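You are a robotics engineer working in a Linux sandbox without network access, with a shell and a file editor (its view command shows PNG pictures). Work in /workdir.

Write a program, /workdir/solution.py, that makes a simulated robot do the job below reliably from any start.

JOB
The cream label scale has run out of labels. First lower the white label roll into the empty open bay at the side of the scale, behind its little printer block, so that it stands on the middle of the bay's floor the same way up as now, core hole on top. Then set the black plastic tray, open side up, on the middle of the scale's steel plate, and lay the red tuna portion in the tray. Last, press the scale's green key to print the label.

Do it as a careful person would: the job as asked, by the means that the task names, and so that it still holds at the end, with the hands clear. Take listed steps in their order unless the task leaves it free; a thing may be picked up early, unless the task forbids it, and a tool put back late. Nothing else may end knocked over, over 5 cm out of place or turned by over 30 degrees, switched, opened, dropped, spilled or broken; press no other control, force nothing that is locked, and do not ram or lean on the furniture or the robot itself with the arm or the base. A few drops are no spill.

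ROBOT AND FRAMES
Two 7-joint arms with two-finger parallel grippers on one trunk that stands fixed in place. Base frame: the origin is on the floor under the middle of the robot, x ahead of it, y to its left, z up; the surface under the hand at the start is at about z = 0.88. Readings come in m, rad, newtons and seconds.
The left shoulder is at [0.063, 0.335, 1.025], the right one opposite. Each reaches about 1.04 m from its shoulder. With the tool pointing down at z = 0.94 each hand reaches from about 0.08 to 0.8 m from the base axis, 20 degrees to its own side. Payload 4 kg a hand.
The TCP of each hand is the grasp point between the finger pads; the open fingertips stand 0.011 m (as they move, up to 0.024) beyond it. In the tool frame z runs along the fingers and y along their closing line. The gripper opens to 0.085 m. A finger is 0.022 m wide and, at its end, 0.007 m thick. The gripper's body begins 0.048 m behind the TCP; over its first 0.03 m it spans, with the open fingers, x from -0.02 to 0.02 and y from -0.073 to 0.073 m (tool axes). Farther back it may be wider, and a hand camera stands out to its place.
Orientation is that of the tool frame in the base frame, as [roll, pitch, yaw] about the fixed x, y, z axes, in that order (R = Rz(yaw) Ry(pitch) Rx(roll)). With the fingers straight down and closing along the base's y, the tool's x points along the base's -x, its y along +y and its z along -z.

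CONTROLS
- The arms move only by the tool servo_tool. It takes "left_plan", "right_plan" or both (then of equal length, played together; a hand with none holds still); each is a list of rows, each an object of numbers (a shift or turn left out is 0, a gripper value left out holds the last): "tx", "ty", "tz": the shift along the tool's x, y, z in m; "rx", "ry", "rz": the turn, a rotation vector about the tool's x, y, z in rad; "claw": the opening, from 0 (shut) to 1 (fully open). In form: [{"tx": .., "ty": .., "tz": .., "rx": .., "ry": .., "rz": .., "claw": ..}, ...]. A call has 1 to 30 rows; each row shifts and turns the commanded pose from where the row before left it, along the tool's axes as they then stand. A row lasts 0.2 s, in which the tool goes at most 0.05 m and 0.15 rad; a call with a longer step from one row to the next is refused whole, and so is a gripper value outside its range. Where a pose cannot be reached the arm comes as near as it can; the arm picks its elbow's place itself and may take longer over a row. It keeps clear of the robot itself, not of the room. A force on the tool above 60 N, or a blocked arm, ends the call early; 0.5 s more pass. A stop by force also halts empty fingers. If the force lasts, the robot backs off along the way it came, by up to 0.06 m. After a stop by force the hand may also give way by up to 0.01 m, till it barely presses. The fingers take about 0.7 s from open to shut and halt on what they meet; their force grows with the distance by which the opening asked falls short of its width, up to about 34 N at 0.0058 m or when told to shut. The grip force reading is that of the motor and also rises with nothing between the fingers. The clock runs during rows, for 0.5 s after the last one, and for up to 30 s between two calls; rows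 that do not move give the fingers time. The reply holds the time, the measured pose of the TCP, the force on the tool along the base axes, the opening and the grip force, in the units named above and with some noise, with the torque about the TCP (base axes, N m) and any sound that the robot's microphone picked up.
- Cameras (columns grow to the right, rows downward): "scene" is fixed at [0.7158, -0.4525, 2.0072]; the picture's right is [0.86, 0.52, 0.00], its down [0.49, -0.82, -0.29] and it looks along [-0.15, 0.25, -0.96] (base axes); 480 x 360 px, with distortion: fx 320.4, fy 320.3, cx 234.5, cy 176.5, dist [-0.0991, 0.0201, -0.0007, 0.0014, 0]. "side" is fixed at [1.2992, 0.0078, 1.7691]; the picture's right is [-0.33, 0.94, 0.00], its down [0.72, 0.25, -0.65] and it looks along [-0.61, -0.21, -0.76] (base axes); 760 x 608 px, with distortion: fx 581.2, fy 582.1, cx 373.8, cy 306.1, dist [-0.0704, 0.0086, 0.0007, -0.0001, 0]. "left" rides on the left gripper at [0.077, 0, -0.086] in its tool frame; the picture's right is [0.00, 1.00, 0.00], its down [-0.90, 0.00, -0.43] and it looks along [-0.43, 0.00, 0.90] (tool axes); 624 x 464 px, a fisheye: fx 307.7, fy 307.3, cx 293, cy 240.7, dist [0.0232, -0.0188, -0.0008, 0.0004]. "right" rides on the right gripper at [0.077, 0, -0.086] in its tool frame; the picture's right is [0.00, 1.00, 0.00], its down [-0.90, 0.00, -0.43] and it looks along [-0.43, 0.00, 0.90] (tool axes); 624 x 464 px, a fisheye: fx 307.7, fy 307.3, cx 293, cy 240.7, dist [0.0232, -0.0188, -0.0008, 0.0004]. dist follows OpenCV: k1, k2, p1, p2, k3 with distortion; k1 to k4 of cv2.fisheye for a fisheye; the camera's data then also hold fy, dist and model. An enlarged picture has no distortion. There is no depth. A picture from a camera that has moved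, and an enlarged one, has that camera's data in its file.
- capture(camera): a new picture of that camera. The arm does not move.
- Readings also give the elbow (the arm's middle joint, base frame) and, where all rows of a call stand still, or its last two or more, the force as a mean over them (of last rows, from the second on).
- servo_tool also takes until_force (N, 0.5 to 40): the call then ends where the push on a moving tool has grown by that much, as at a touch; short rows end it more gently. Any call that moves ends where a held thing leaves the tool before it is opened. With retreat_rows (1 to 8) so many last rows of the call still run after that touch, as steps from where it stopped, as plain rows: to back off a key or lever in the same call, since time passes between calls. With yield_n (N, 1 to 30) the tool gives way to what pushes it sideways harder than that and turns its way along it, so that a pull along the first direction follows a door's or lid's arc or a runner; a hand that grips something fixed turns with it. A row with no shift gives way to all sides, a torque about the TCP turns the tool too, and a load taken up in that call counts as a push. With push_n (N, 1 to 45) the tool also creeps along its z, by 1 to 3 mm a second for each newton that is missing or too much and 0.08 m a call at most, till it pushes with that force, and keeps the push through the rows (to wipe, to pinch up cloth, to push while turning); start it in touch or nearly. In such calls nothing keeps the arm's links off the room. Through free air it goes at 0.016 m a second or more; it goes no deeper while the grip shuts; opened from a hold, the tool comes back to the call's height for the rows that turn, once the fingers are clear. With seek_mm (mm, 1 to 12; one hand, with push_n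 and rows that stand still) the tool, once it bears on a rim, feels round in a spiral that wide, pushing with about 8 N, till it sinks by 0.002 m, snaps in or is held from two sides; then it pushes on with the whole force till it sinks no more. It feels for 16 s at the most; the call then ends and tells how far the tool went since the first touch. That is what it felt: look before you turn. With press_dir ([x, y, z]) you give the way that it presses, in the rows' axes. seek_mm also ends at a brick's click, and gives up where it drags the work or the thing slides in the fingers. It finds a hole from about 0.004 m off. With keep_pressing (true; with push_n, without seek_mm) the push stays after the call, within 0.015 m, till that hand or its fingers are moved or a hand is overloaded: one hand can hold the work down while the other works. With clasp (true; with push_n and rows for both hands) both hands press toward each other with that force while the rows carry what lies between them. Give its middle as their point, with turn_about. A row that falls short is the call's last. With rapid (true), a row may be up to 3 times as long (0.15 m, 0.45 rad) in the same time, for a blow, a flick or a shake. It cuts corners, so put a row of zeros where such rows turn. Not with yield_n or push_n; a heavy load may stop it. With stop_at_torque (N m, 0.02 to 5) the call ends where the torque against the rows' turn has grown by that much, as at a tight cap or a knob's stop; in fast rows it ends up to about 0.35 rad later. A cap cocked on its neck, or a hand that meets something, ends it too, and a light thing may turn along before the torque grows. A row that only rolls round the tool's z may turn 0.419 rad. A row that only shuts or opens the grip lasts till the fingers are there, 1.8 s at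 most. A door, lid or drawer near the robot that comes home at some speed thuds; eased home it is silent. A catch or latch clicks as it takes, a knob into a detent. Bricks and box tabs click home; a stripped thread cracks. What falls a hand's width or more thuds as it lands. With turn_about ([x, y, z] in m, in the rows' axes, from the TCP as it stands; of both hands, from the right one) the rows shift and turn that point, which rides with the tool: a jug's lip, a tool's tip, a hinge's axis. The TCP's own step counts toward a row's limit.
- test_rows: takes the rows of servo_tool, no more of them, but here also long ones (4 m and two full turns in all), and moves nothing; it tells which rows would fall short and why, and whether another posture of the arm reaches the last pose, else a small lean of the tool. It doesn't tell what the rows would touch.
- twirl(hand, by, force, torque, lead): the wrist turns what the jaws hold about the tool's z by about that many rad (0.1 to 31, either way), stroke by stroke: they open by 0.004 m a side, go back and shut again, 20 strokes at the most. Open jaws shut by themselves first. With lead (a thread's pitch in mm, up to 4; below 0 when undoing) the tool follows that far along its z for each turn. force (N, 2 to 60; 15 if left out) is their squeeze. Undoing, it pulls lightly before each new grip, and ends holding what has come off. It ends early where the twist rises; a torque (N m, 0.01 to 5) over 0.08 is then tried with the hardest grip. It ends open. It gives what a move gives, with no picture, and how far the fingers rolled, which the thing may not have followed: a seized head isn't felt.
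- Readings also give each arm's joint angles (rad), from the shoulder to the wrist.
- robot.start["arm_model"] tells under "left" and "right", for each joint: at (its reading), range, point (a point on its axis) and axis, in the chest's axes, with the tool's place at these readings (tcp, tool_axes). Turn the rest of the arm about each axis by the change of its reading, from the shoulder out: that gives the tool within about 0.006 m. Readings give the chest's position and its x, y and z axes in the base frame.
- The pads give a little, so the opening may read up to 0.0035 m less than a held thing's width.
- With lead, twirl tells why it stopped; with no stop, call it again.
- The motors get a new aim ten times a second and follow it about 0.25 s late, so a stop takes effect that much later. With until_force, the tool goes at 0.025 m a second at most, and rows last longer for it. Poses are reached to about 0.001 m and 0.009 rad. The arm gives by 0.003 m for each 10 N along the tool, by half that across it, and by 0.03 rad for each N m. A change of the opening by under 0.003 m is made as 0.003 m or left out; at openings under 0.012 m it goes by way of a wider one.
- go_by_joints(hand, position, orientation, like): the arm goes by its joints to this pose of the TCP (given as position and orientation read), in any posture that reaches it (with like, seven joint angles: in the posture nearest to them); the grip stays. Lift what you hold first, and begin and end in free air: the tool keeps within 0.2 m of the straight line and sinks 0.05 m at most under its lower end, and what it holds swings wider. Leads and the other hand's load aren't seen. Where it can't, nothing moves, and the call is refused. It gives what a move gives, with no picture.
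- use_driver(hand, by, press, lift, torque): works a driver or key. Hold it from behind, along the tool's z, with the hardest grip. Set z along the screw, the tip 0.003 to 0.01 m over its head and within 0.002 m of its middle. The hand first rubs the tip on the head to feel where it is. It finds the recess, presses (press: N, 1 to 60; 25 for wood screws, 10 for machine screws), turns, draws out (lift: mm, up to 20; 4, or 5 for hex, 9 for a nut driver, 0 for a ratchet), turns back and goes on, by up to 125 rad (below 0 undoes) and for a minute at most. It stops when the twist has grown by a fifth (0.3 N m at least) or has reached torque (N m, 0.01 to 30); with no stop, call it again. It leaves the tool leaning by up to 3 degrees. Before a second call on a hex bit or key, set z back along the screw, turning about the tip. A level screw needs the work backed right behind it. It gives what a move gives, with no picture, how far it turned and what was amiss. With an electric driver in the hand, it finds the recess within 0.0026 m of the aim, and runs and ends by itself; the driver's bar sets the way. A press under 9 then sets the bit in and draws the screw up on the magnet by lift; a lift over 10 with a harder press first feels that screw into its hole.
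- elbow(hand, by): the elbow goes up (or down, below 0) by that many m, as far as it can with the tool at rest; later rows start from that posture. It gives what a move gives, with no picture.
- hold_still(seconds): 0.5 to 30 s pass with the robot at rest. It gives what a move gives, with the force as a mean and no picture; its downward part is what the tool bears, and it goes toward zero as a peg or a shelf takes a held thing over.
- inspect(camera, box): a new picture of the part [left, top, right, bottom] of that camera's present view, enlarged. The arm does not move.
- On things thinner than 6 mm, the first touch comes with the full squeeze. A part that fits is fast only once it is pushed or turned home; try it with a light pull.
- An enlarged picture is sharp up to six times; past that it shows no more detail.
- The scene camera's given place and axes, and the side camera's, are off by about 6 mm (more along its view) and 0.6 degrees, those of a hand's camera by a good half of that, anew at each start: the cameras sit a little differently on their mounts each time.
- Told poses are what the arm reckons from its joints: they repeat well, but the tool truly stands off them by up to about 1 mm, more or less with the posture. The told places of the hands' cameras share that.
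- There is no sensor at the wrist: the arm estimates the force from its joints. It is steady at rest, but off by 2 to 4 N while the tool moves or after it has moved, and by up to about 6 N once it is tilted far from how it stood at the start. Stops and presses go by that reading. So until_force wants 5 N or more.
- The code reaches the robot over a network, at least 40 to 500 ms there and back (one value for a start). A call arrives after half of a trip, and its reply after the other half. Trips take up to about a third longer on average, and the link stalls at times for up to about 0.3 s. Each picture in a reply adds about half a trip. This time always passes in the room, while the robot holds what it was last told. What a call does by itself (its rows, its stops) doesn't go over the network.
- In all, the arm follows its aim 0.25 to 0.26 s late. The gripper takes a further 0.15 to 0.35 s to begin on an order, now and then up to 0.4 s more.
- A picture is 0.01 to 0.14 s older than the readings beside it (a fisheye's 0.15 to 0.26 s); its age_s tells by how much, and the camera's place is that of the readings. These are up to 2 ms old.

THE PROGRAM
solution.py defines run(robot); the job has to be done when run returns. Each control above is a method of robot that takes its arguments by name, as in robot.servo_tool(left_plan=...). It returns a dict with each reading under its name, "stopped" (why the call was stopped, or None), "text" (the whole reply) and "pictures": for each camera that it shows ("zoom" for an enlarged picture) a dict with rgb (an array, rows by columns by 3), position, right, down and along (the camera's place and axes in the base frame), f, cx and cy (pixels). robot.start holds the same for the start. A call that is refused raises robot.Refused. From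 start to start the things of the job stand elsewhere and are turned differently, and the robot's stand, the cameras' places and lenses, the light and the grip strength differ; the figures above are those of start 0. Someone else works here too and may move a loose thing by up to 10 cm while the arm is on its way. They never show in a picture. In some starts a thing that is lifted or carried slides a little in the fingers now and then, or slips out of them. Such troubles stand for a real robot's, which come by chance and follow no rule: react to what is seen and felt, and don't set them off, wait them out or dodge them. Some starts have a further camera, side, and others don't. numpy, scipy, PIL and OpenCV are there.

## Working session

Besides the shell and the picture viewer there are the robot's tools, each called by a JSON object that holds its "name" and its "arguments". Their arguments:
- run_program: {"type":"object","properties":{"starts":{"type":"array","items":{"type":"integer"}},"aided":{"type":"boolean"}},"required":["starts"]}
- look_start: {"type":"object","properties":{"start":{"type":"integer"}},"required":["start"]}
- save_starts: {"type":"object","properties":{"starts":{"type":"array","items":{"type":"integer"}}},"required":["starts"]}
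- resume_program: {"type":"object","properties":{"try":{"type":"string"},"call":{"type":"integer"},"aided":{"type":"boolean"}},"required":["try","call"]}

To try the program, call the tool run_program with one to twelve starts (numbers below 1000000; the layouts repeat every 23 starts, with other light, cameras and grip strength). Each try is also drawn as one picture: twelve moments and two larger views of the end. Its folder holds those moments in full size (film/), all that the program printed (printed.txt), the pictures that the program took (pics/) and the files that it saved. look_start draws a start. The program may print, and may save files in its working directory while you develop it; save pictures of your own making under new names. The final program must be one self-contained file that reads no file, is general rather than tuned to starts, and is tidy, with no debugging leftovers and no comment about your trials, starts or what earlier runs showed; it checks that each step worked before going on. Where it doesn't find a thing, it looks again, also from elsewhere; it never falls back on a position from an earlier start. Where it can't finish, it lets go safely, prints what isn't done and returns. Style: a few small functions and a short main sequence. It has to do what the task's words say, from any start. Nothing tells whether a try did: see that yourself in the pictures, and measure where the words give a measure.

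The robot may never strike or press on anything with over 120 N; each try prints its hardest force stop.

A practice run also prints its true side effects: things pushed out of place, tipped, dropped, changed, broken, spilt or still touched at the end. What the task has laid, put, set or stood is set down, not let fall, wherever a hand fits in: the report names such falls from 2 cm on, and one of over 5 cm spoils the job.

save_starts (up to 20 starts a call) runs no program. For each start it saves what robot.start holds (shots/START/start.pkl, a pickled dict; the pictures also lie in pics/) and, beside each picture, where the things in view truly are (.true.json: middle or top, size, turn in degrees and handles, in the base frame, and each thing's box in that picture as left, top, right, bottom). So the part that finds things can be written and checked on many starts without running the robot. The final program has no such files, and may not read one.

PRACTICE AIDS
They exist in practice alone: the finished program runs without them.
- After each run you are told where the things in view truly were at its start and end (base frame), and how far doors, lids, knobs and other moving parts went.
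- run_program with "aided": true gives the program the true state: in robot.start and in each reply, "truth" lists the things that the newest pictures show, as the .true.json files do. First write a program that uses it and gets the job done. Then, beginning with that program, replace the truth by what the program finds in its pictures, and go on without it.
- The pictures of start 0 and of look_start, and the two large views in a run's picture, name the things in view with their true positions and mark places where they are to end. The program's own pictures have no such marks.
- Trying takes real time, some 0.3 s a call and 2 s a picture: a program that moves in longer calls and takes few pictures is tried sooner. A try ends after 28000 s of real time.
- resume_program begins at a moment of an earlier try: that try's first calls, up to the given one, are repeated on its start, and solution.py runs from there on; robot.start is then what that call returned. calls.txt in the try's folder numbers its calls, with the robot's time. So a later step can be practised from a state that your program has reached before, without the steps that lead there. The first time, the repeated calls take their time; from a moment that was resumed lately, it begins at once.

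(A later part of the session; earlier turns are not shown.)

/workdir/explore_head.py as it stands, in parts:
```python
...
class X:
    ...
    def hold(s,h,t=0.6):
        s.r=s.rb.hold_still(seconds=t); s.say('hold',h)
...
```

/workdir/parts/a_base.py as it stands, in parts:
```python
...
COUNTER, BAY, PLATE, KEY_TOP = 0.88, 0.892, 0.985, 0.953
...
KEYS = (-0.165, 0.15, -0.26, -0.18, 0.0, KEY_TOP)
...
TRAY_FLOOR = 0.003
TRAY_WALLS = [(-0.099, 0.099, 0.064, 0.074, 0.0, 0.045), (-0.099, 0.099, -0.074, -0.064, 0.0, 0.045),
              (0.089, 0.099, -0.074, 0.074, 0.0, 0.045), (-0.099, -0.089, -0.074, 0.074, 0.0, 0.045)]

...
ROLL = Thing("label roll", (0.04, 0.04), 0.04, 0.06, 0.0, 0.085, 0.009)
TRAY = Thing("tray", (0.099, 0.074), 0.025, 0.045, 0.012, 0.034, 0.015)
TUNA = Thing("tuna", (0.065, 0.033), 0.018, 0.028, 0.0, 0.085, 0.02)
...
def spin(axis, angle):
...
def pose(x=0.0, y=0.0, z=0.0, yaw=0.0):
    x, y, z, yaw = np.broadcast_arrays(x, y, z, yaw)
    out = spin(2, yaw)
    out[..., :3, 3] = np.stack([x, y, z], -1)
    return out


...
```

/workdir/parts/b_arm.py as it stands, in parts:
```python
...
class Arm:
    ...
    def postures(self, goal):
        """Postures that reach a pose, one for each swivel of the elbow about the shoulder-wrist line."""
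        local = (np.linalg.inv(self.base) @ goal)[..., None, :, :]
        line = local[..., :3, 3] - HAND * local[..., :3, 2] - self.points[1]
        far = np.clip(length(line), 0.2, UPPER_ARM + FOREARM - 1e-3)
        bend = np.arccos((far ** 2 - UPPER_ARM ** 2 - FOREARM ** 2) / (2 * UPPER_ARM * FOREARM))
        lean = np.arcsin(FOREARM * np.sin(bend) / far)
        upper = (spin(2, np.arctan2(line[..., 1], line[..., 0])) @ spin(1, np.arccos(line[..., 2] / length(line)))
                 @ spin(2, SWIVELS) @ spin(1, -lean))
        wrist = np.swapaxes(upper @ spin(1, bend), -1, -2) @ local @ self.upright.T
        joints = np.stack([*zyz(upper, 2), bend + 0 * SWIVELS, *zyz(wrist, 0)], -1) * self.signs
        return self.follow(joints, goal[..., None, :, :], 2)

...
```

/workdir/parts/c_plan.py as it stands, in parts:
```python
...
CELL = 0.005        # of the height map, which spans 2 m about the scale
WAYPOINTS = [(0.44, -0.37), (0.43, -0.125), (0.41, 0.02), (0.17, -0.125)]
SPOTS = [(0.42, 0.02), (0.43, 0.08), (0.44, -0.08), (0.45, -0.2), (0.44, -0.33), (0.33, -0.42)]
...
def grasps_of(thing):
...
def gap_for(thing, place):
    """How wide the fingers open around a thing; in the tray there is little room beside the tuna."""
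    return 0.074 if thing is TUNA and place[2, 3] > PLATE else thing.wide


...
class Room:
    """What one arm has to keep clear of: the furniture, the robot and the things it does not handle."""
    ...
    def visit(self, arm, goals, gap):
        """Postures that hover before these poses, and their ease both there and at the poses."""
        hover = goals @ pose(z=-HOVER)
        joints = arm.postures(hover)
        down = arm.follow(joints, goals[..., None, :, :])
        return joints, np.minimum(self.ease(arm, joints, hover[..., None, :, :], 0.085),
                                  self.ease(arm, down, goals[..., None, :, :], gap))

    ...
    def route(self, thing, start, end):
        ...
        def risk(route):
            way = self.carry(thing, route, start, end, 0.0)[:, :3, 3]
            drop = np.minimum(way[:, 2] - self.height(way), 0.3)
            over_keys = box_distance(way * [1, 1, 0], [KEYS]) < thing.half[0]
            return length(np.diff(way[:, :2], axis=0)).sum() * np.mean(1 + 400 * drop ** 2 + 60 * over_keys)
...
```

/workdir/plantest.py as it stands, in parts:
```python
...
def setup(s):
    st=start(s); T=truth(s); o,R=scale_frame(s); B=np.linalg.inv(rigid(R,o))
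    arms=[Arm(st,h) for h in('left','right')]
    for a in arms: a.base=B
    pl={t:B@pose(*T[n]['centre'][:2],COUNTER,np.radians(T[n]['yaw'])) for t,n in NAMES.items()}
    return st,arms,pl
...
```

```bash
cd /workdir && python - <<'E'
import re
p='parts/b_arm.py'; s=open(p).read()
s=s.replace("""        wrist = np.swapaxes(upper @ spin(1, bend), -1, -2) @ local @ self.upright.T
""","""        wrist = np.swapaxes(upper @ spin(1, bend), -1, -2) @ local @ np.linalg.inv(self.upright)
""")
open(p,'w').write(s)
E
export OMP_NUM_THREADS=1; (python plantest.py 0 1 2 3 4 5 6 7 8 9 10 > /tmp/p1.txt 2>&1 &  python plantest.py 11 12 13 14 15 16 17 18 19 20 21 22 > /tmp/p2.txt 2>&1; wait); cat /tmp/p1.txt /tmp/p2.txt
```

```text
start 0
   label l w=0.35 tilt=32 az=136 turn=-1 end=(0.42,0.02,75) via=[] q=[ 0.8  0.5 -0.   1.5 -0.5  0.8  1. ] 4.0s
   label r w=0.96 tilt=0 az=30 turn=0 end=(0.24,0.01,75) via=[] q=[-0.   0.5 -0.8  1.4  0.4  1.4  2.1] 1.7s
   tray l w=0.93 tilt=8 az=168 turn=-78 end=(0.45,-0.20,90) via=[] q=[0.7 0.6 0.  1.2 0.1 1.4 0.3] 4.8s
   tray r w=0.33 tilt=41 az=-83 turn=-90 end=(0.00,0.00,0) via=[] q=[-0.   0.8 -1.4  1.8  1.6  1.  -1.1] 3.2s
   tuna NONE
start 1
   label l w=0.45 tilt=32 az=134 turn=1 end=(0.24,0.01,165) via=[] q=[ 0.7  0.2  0.   1.9 -0.7  0.8  1.3] 0.5s
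   tray l w=0.89 tilt=17 az=-152 turn=64 end=(0.45,-0.20,90) via=[] q=[ 0.1  0.6  0.   1.2 -0.2  1.1  0.3] 3.1s
   tray r w=-0.03 tilt=17 az=2 turn=-90 end=(0.00,0.00,0) via=[] q=[ 0.5  0.7  0.   1.  -0.3  1.4  1.9] 2.1s
   tuna l w=0.80 tilt=27 az=-99 turn=-111 end=(0.42,0.02,-30) via=[] q=[-0.   0.9 -0.6  0.9  0.8  1.2 -1.1] 6.5s
   tuna r w=0.59 tilt=27 az=-30 turn=-150 end=(0.00,0.00,180) via=[] q=[-0.3  0.6 -0.8  1.5 -0.1  1.1  1.4] 0.4s
start 2
   label r w=0.95 tilt=0 az=24 turn=6 end=(0.24,0.01,165) via=[] q=[ 0.   0.6 -0.7  1.3  0.4  1.4  2.1] 1.8s
   tray l w=0.99 tilt=8 az=-101 turn=11 end=(0.44,-0.08,-90) via=[] q=[ 0.3  0.4  0.   1.4 -0.1  1.2 -0.9] 3.6s
   tray r w=-0.04 tilt=17 az=2 turn=-90 end=(0.00,0.00,180) via=[2] q=[ 0.4  0.5  0.   1.4 -0.3  1.3  2.1] 2.2s
   tuna l w=0.90 tilt=15 az=-87 turn=-93 end=(0.42,0.02,0) via=[] q=[ 0.2  0.7 -0.   1.   0.2  1.3 -1.1] 5.5s
   tuna r w=0.14 tilt=36 az=180 turn=-0 end=(0.00,0.00,-0) via=[] q=[ 0.4  0.9 -1.2  1.5  1.2  1.8 -2.4] 6.4s
start 3
   label l w=0.98 tilt=0 az=49 turn=-19 end=(0.24,0.01,0) via=[2] q=[-0.2  0.2  0.   1.7 -0.   1.2  2.5] 2.0s
   tray l w=0.88 tilt=8 az=131 turn=139 end=(0.42,0.02,-90) via=[0, 1] q=[-0.7  0.5 -0.   1.3  0.   1.2  1.6] 0.6s
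   tray l w=0.82 tilt=29 az=94 turn=90 end=(0.00,0.00,0) via=[] q=[-0.2  0.5  0.   1.5 -0.4  1.4  1.9] 0.2s
   tuna l w=0.99 tilt=0 az=-100 turn=10 end=(0.42,0.02,90) via=[] q=[-1.2  0.6  0.   1.1 -0.   1.4 -0.2] 2.1s
   tuna l w=0.65 tilt=27 az=90 turn=90 end=(0.00,0.00,180) via=[] q=[-0.3  0.2  0.   1.9 -0.5  1.2  2.1] 0.3s
start 4
   label l w=0.99 tilt=0 az=41 turn=-11 end=(0.24,0.01,-45) via=[] q=[-0.   0.   0.   1.9 -0.   1.2  2.5] 1.5s
   tray l w=0.89 tilt=8 az=-167 turn=-13 end=(0.42,0.02,-90) via=[0] q=[-0.7  0.7  0.   1.  -0.1  1.5  0.5] 0.6s
   tray l w=0.82 tilt=29 az=94 turn=90 end=(0.00,0.00,0) via=[] q=[-0.2  0.5  0.   1.5 -0.4  1.4  1.9] 0.2s
   tuna l w=0.64 tilt=27 az=-96 turn=-54 end=(0.42,0.02,-150) via=[] q=[-0.9  1.  -1.   0.7  1.2  1.5 -1.2] 1.9s
   tuna l w=0.65 tilt=27 az=-150 turn=-30 end=(0.00,0.00,180) via=[] q=[ 0.8 -0.   0.   2.2  0.6  0.9 -1.6] 0.2s
start 5
   label l w=0.96 tilt=0 az=77 turn=-47 end=(0.24,0.01,45) via=[] q=[ 0.2 -0.   0.   2.   0.   1.2  1.6] 1.3s
   tray l w=0.96 tilt=8 az=-102 turn=42 end=(0.44,-0.08,-60) via=[] q=[-0.9  0.2  0.   1.8 -0.1  1.1 -0.4] 2.2s
   tray l w=0.81 tilt=41 az=127 turn=60 end=(0.00,0.00,0) via=[2] q=[-0.8  0.5  0.   1.5 -0.6  1.4  2. ] 0.2s
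   tuna l w=0.96 tilt=15 az=173 turn=-23 end=(0.44,-0.08,150) via=[] q=[-0.9  0.8 -0.   0.7 -0.2  1.4  1. ] 10.1s
   tuna l w=0.20 tilt=36 az=150 turn=30 end=(0.00,0.00,180) via=[2] q=[-0.8  0.   0.   2.2 -0.8  0.9  1.9] 9.2s
start 6
   label r w=0.95 tilt=0 az=-25 turn=-5 end=(0.24,0.01,150) via=[] q=[-0.2  0.4 -1.   1.6  0.4  1.3  1.1] 1.5s
   tray l w=0.97 tilt=8 az=-59 turn=-31 end=(0.42,0.02,90) via=[1] q=[ 0.3  0.6 -0.   1.1  0.   1.3 -1.7] 3.0s
   tray r w=-0.04 tilt=17 az=2 turn=-90 end=(0.00,0.00,0) via=[] q=[ 0.2  0.3  0.   1.7 -0.3  1.2  2.3] 2.6s
   tuna l w=0.46 tilt=45 az=-85 turn=-95 end=(0.42,0.02,0) via=[] q=[-0.1  1.1 -1.   0.8 -1.5 -1.4  1.7] 5.4s
   tuna r w=0.14 tilt=36 az=180 turn=0 end=(0.00,0.00,0) via=[] q=[ 0.4  0.9 -1.2  1.5  1.2  1.8 -2.4] 6.3s
start 7
   label l w=0.89 tilt=25 az=-155 turn=-25 end=(0.24,0.01,-105) via=[2] q=[ 1.3  0.2  0.   1.8  0.5  0.9 -1.2] 1.4s
   tray l w=1.00 tilt=8 az=-89 turn=-1 end=(0.45,-0.20,90) via=[] q=[ 0.2  0.5  0.   1.2 -0.1  1.3 -1. ] 4.1s
   tray r w=0.33 tilt=41 az=-83 turn=-90 end=(0.00,0.00,0) via=[] q=[-0.   0.8 -1.4  1.8  1.6  1.  -1.1] 2.5s
   tuna l w=0.83 tilt=45 az=-110 turn=20 end=(0.45,-0.20,-90) via=[] q=[ 0.5  0.9 -0.   0.9  0.8  0.9 -1.3] 5.4s
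   tuna r w=0.68 tilt=27 az=-90 turn=-90 end=(0.00,0.00,180) via=[] q=[ 0.1  0.6 -0.7  1.5  0.5  0.8 -0.2] 0.2s
start 8
   label r w=0.96 tilt=0 az=29 turn=1 end=(0.24,0.01,135) via=[] q=[-0.2  0.5 -0.9  1.5  0.4  1.3  2.2] 1.8s
   tray l w=0.95 tilt=8 az=-173 turn=53 end=(0.45,-0.20,-120) via=[] q=[ 0.4  0.7  0.   0.9 -0.1  1.6  0.2] 3.3s
   tray r w=0.11 tilt=8 az=150 turn=-60 end=(0.00,0.00,180) via=[] q=[ 0.3  0.6 -0.7  1.2  0.5  1.3 -2.3] 1.8s
   tuna l w=0.92 tilt=27 az=-113 turn=23 end=(0.45,-0.20,-90) via=[] q=[ 0.4  0.8 -0.   1.   0.4  1.1 -0.9] 6.0s
   tuna r w=0.68 tilt=27 az=-90 turn=-90 end=(0.00,0.00,180) via=[] q=[ 0.1  0.6 -0.7  1.5  0.5  0.8 -0.2] 0.2s
start 9
   label l w=0.83 tilt=32 az=52 turn=68 end=(0.24,0.01,-165) via=[] q=[-0.   0.4  0.   1.7 -0.4  1.5  2.4] 0.6s
   tray l w=0.88 tilt=29 az=159 turn=25 end=(0.00,0.00,180) via=[0, 1] q=[-1.   0.5  0.   1.4 -0.5  1.3  1.6] 0.2s
   tuna l w=0.79 tilt=27 az=-108 turn=-132 end=(0.42,0.02,120) via=[1] q=[-0.8  0.8 -0.6  1.   0.8  1.2 -1.1] 2.6s
   tuna l w=0.70 tilt=27 az=120 turn=60 end=(0.00,0.00,180) via=[] q=[-0.5  0.1  0.   2.1 -0.6  1.   1.8] 0.3s
start 10
   label l w=0.90 tilt=25 az=163 turn=17 end=(0.24,0.01,-90) via=[2] q=[ 0.1  0.5  0.   1.4 -0.4  1.   1.1] 0.9s
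   tray l w=0.93 tilt=17 az=-109 turn=21 end=(0.45,-0.20,90) via=[] q=[ 0.1  0.9 -0.   0.7  0.   1.3 -0.6] 4.3s
   tray r w=0.33 tilt=41 az=-83 turn=-90 end=(0.00,0.00,0) via=[] q=[-0.   0.8 -1.4  1.8  1.6  1.  -1.1] 3.4s
   tuna l w=0.78 tilt=45 az=-163 turn=-77 end=(0.42,0.02,-60) via=[] q=[-0.2  0.9  0.   1.  -0.7  0.8  1.2] 6.5s
   tuna r w=0.61 tilt=27 az=-60 turn=-120 end=(0.00,0.00,180) via=[] q=[-0.7  0.4 -1.1  1.9 -0.   0.8  1. ] 0.2s
start 11
   label l w=0.96 tilt=0 az=52 turn=-22 end=(0.24,0.01,120) via=[] q=[ 0.3  0.3  0.   1.6 -0.   1.3  2. ] 1.7s
   tray l w=0.56 tilt=29 az=-171 turn=-5 end=(0.00,0.00,0) via=[2] q=[-0.8 -0.1  0.   2.2 -0.6  0.8  1.1] 0.2s
   tuna l w=0.42 tilt=27 az=-121 turn=-59 end=(0.00,0.00,0) via=[1, 2] q=[-1.5  0.4 -1.2  1.9  0.9  0.8 -1.1] 0.2s
start 12
   label l w=0.98 tilt=0 az=49 turn=-19 end=(0.24,0.01,45) via=[2] q=[-0.2  0.1 -0.   1.8  0.   1.2  2.5] 1.8s
   tray l w=0.51 tilt=29 az=-166 turn=-10 end=(0.00,0.00,0) via=[0, 1, 2] q=[-1.   0.4 -0.   1.6 -0.6  0.9  1.1] 0.2s
   tuna l w=0.78 tilt=27 az=-122 turn=-148 end=(0.42,0.02,90) via=[1] q=[-0.6  0.8 -0.   0.9  0.2  1.  -0.5] 2.1s
   tuna l w=0.66 tilt=27 az=90 turn=90 end=(0.00,0.00,180) via=[] q=[-0.3  0.2 -0.   1.9 -0.5  1.2  2.1] 0.2s
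start 13
   label l w=0.55 tilt=32 az=42 turn=78 end=(0.24,0.01,165) via=[] q=[-0.1  0.4  0.   1.6 -0.3  1.6  2.6] 0.3s
   tray l w=0.64 tilt=41 az=176 turn=11 end=(0.00,0.00,180) via=[2] q=[-1.3  0.2  0.   2.1 -0.8  1.1  1.9] 0.2s
   tuna l w=0.15 tilt=36 az=-93 turn=-87 end=(0.00,0.00,180) via=[1, 2] q=[-0.4  0.8 -0.   1.   0.6  1.1 -1.4] 9.3s
start 14
   label r w=0.91 tilt=0 az=31 turn=-1 end=(0.24,0.01,150) via=[] q=[ 0.1  0.8 -1.3  1.3  0.7  1.6  1.6] 1.6s
   tray l w=0.95 tilt=8 az=151 turn=-61 end=(0.42,0.02,90) via=[1] q=[ 0.5  0.7 -0.   1.   0.1  1.4  0.8] 2.2s
   tray r w=-0.04 tilt=17 az=2 turn=-90 end=(0.00,0.00,0) via=[] q=[ 0.2  0.3  0.   1.7 -0.3  1.2  2.3] 2.5s
   tuna l w=0.75 tilt=27 az=169 turn=11 end=(0.42,0.02,180) via=[] q=[-0.   1.   0.5  0.6 -0.9  1.5  1.3] 7.5s
   tuna r w=0.14 tilt=36 az=180 turn=0 end=(0.00,0.00,180) via=[] q=[ 0.4  0.9 -1.2  1.5  1.2  1.8 -2.4] 5.6s
start 15
   label r w=0.95 tilt=0 az=-32 turn=2 end=(0.24,0.01,-165) via=[] q=[ 0.3  0.7 -0.7  1.1  0.4  1.5  1. ] 1.6s
   tray l w=0.93 tilt=8 az=-173 turn=83 end=(0.42,0.02,90) via=[] q=[ 0.2  0.8  0.   0.7 -0.1  1.7  0.4] 2.1s
   tray r w=-0.04 tilt=17 az=2 turn=-90 end=(0.00,0.00,0) via=[] q=[ 0.2  0.3  0.   1.7 -0.3  1.2  2.3] 1.6s
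   tuna l w=0.93 tilt=15 az=-116 turn=-64 end=(0.42,0.02,180) via=[] q=[ 0.2  0.7 -0.   1.1  0.1  1.2 -0.5] 6.0s
   tuna r w=0.14 tilt=36 az=180 turn=0 end=(0.00,0.00,180) via=[] q=[ 0.4  0.9 -1.2  1.5  1.2  1.8 -2.4] 5.5s
start 16
   label l w=0.97 tilt=0 az=-61 turn=31 end=(0.24,0.01,-165) via=[] q=[ 0.2  0.2  0.   1.7 -0.   1.2 -2.3] 1.3s
   tray l w=0.78 tilt=29 az=107 turn=77 end=(0.00,0.00,0) via=[1, 2] q=[-0.9  0.7  0.   1.  -0.3  1.8  2.2] 0.3s
   tuna l w=0.88 tilt=15 az=-125 turn=-115 end=(0.42,0.02,120) via=[1] q=[-0.6  0.9 -0.   0.7  0.1  1.3 -0.4] 3.0s
   tuna l w=0.70 tilt=27 az=120 turn=60 end=(0.00,0.00,180) via=[] q=[-0.7  0.1  0.   2.  -0.5  1.1  2. ] 0.5s
start 17
   label l w=0.97 tilt=0 az=69 turn=-39 end=(0.24,0.01,15) via=[] q=[-0.2 -0.   0.   2.   0.   1.2  2.2] 1.5s
   tray l w=0.94 tilt=8 az=89 turn=1 end=(0.42,0.02,-90) via=[1] q=[-0.5  0.8  0.   0.8  0.1  1.7  2.1] 0.7s
   tray l w=0.82 tilt=29 az=94 turn=90 end=(0.00,0.00,0) via=[] q=[-0.3  0.5  0.   1.4 -0.4  1.5  2. ] 0.2s
   tuna l w=0.56 tilt=27 az=174 turn=6 end=(0.00,0.00,0) via=[1, 3] q=[-1.   0.7  0.   1.1 -0.5  1.2  1.3] 0.2s
start 18
   label l w=0.80 tilt=32 az=36 turn=84 end=(0.24,0.01,-30) via=[] q=[ 0.1  0.7  0.   1.2 -0.4  1.7  2.5] 0.6s
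   tray l w=0.88 tilt=29 az=-177 turn=1 end=(0.00,0.00,0) via=[2] q=[-1.3  0.4  0.   1.6 -0.6  1.2  1.5] 0.3s
   tuna l w=0.43 tilt=27 az=-78 turn=-102 end=(0.00,0.00,180) via=[1, 2] q=[-0.8  0.9 -0.5  0.9  0.9  1.4 -1.4] 0.2s
start 19
   label r w=0.95 tilt=0 az=-25 turn=-5 end=(0.24,0.01,-135) via=[] q=[-0.1  0.5 -0.8  1.4  0.4  1.4  1.2] 1.7s
   tray l w=0.94 tilt=8 az=-159 turn=69 end=(0.44,-0.08,-90) via=[] q=[ 0.3  0.7  0.   1.  -0.1  1.5  0.1] 4.0s
   tray r w=-0.04 tilt=17 az=2 turn=-90 end=(0.00,0.00,180) via=[2] q=[ 0.4  0.5  0.   1.4 -0.3  1.3  2.1] 3.0s
   tuna NONE
start 20
   label l w=0.91 tilt=25 az=175 turn=5 end=(0.24,0.01,165) via=[2] q=[ 0.4  0.5 -0.   1.5 -0.2  0.8  0.6] 1.4s
   tray l w=0.99 tilt=8 az=-105 turn=15 end=(0.42,0.02,90) via=[] q=[ 0.   0.6  0.   1.1 -0.1  1.3 -0.5] 2.6s
   tray r w=-0.04 tilt=17 az=2 turn=-90 end=(0.00,0.00,0) via=[] q=[ 0.2  0.3  0.   1.7 -0.3  1.2  2.3] 2.3s
   tuna l w=0.09 tilt=55 az=-116 turn=-64 end=(0.42,0.02,180) via=[] q=[ 0.   1.1 -1.   1.  -1.3 -1.1  1.6] 6.0s
   tuna r w=0.14 tilt=36 az=180 turn=0 end=(0.00,0.00,180) via=[] q=[ 0.4  0.9 -1.2  1.5  1.2  1.8 -2.4] 8.6s
start 21
   label l w=1.00 tilt=0 az=31 turn=-1 end=(0.24,0.01,-120) via=[] q=[ 0.4  0.1  0.   1.8 -0.   1.2  2.2] 1.6s
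   tray l w=0.93 tilt=8 az=-101 turn=11 end=(0.42,0.02,-90) via=[] q=[-0.4  0.5  0.   1.3  0.1  1.5 -1. ] 0.9s
   tray l w=0.82 tilt=29 az=94 turn=90 end=(0.00,0.00,0) via=[] q=[-0.2  0.5  0.   1.5 -0.4  1.4  1.9] 0.2s
   tuna l w=0.95 tilt=0 az=-146 turn=56 end=(0.42,0.02,-90) via=[] q=[-1.1  0.7  0.   0.9 -0.   1.5  0.5] 2.1s
   tuna l w=0.66 tilt=27 az=90 turn=90 end=(0.00,0.00,0) via=[] q=[-0.3  0.2  0.   1.9 -0.5  1.2  2.1] 0.3s
start 22
   label l w=0.95 tilt=0 az=85 turn=-55 end=(0.24,0.01,120) via=[2] q=[ 0.3 -0.  -0.   1.9 -0.   1.2  1.4] 1.4s
   tray l w=0.98 tilt=8 az=96 turn=24 end=(0.44,-0.08,120) via=[] q=[-0.8  0.4  0.   1.4 -0.1  1.2  2.3] 2.0s
   tray l w=0.81 tilt=41 az=127 turn=60 end=(0.00,0.00,180) via=[2] q=[-0.8  0.5  0.   1.5 -0.6  1.4  2. ] 0.2s
   tuna l w=-0.05 tilt=36 az=-85 turn=-65 end=(0.42,0.02,30) via=[1] q=[-0.3  1.1 -0.   0.5  0.6  1.5 -1.4] 9.0s
   tuna l w=0.20 tilt=36 az=-150 turn=-30 end=(0.00,0.00,-0) via=[] q=[ 0.7  0.  -0.   2.3  0.9  0.8 -1.8] 9.1s
```

```bash
cd /workdir && python - <<'E'
p='parts/a_base.py'; s=open(p).read()
s=s.replace("""TRAY_WALLS = [(-0.099, 0.099, 0.064, 0.074, 0.0, 0.045), (-0.099, 0.099, -0.074, -0.064, 0.0, 0.045),
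              (0.089, 0.099, -0.074, 0.074, 0.0, 0.045), (-0.099, -0.089, -0.074, 0.074, 0.0, 0.045)]""",
"""TRAY_WALLS = [(-0.099, 0.099, 0.068, 0.074, 0.0, 0.045), (-0.099, 0.099, -0.074, -0.068, 0.0, 0.045),
              (0.091, 0.099, -0.074, 0.074, 0.0, 0.045), (-0.099, -0.091, -0.074, 0.074, 0.0, 0.045)]""")
open(p,'w').write(s)
p='parts/c_plan.py'; s=open(p).read()
s=s.replace("return 0.074 if","return 0.072 if").replace("(0.17, -0.125)]","(0.19, -0.12)]").replace("[KEYS]) < thing.half[0]","[KEYS]) < 0.05")
open(p,'w').write(s)
E
cat > /tmp/b.py <<'E'
import sys; sys.path.insert(0,'/workdir')
from plantest import *
np.set_printoptions(linewidth=200,suppress=True)
yaws=np.arange(-75,91,15); print('          ',yaws)
for s in [0,1,2,3,5,9,13,16]:
    st,arms,pl=setup(s); pl[ROLL]=pose(0.2375,0.014,BAY)
    a,b=arms[::-1] if s<3 else arms
    out=[];out2=[];tl=[]
    for y in np.radians(yaws):
        tray=pose(0,0,PLATE,y); g=grasps_of(TUNA)
        room=Room({ROLL:pl[ROLL],TRAY:tray},b,b.rest)
        e=room.visit(a,tray@pose(z=TRAY_FLOOR)@g.hold,0.072)[1].max(1)-g.cost; out.append(e.max()); tl.append(np.degrees(np.arccos(-g.hold[e.argmax()][2,2])))
        room=Room({ROLL:pl[ROLL]},b,b.rest); g=grasps_of(TRAY)
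        e=room.visit(a,tray@g.hold,0.034)[1].max(1)-g.cost; out2.append(e.max())
    print(s,a.name,a.base[:2,3].round(2)); print('   tuna',np.round(out,2),np.round(tl)); print('   tray',np.round(out2,2))
E
python /tmp/b.py
```

```text
           [-75 -60 -45 -30 -15   0  15  30  45  60  75  90]
0 right [0.83 0.27]
   tuna [ -2.07 -10.84 -17.17  -0.06   0.61   0.94   0.61   0.31  -0.02  -0.4   -0.86  -1.32] [55. 55. 36. 45. 36. 27. 36. 15. 15. 15. 15. 27.]
   tray [0.76 0.8  0.8  0.9  0.8  0.73 0.86 0.9  0.9  0.87 0.62 0.52]
1 right [0.78 0.32]
   tuna [ -1.21  -1.05 -20.87  -1.77   0.61   0.94   0.62   0.26  -0.26  -0.6   -0.85  -1.32] [27. 55. 15. 55. 36. 27. 27. 27. 15. 55. 15. 27.]
   tray [0.76 0.79 0.8  0.9  0.81 0.32 0.86 0.9  0.87 0.76 0.55 0.37]
2 right [0.83 0.32]
   tuna [ -1.91 -14.39 -27.37  -6.72   0.15   0.61   0.64   0.24  -0.37  -0.99  -1.21  -1.32] [36. 55. 45. 55. 36. 36. 27. 27. 55. 27. 27. 27.]
   tray [0.7  0.76 0.8  0.86 0.8  0.28 0.86 0.86 0.9  0.7  0.49 0.11]
3 left [0.83 0.27]
   tuna [ -7.65  -0.03   0.61   0.91   0.94   0.94   0.94   0.28  -1.09  -2.03 -23.09 -30.85] [55. 45. 36. 27. 27. 27. 27. 27. 36. 55. 45. 15.]
   tray [0.86 0.9  0.9  0.9  0.86 0.9  0.9  0.9  0.9  0.79 0.76 0.8 ]
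5 left [0.88 0.32]
   tuna [-29.75  -0.94  -0.03   0.61   0.61   0.61   0.61  -0.04  -0.49  -2.83 -28.87 -42.96] [55. 55. 45. 36. 36. 36. 36. 45. 36. 55. 55.  0.]
   tray [0.76 0.86 0.9  0.9  0.8  0.86 0.86 0.9  0.87 0.7  0.62 0.76]
9 left [0.83 0.32]
   tuna [-12.98  -0.03   0.61   0.83   0.94   0.94   0.94   0.28  -0.46  -2.03 -15.51 -31.78] [55. 45. 36. 27. 27. 27. 27. 27. 27. 55. 55.  0.]
   tray [0.8  0.9  0.9  0.9  0.86 0.9  0.9  0.9  0.9  0.83 0.76 0.8 ]
13 left [0.88 0.37]
   tuna [-33.29  -6.86  -0.03   0.61   0.61   0.61   0.61  -0.04  -0.13  -2.03 -19.58 -41.77] [45. 55. 45. 36. 36. 36. 36. 45. 36. 55. 55. 27.]
   tray [0.76 0.84 0.86 0.9  0.8  0.86 0.86 0.9  0.9  0.7  0.32 0.76]
16 left [0.83 0.37]
   tuna [-20.63  -0.23   0.61   0.66   0.94   0.94   0.94   0.28  -0.38  -1.75  -8.57 -31.07] [55. 55. 36. 27. 27. 27. 27. 27. 27. 36. 55. 27.]
   tray [0.8  0.9  0.9  0.9  0.86 0.9  0.9  0.9  0.9  0.83 0.76 0.76]
```

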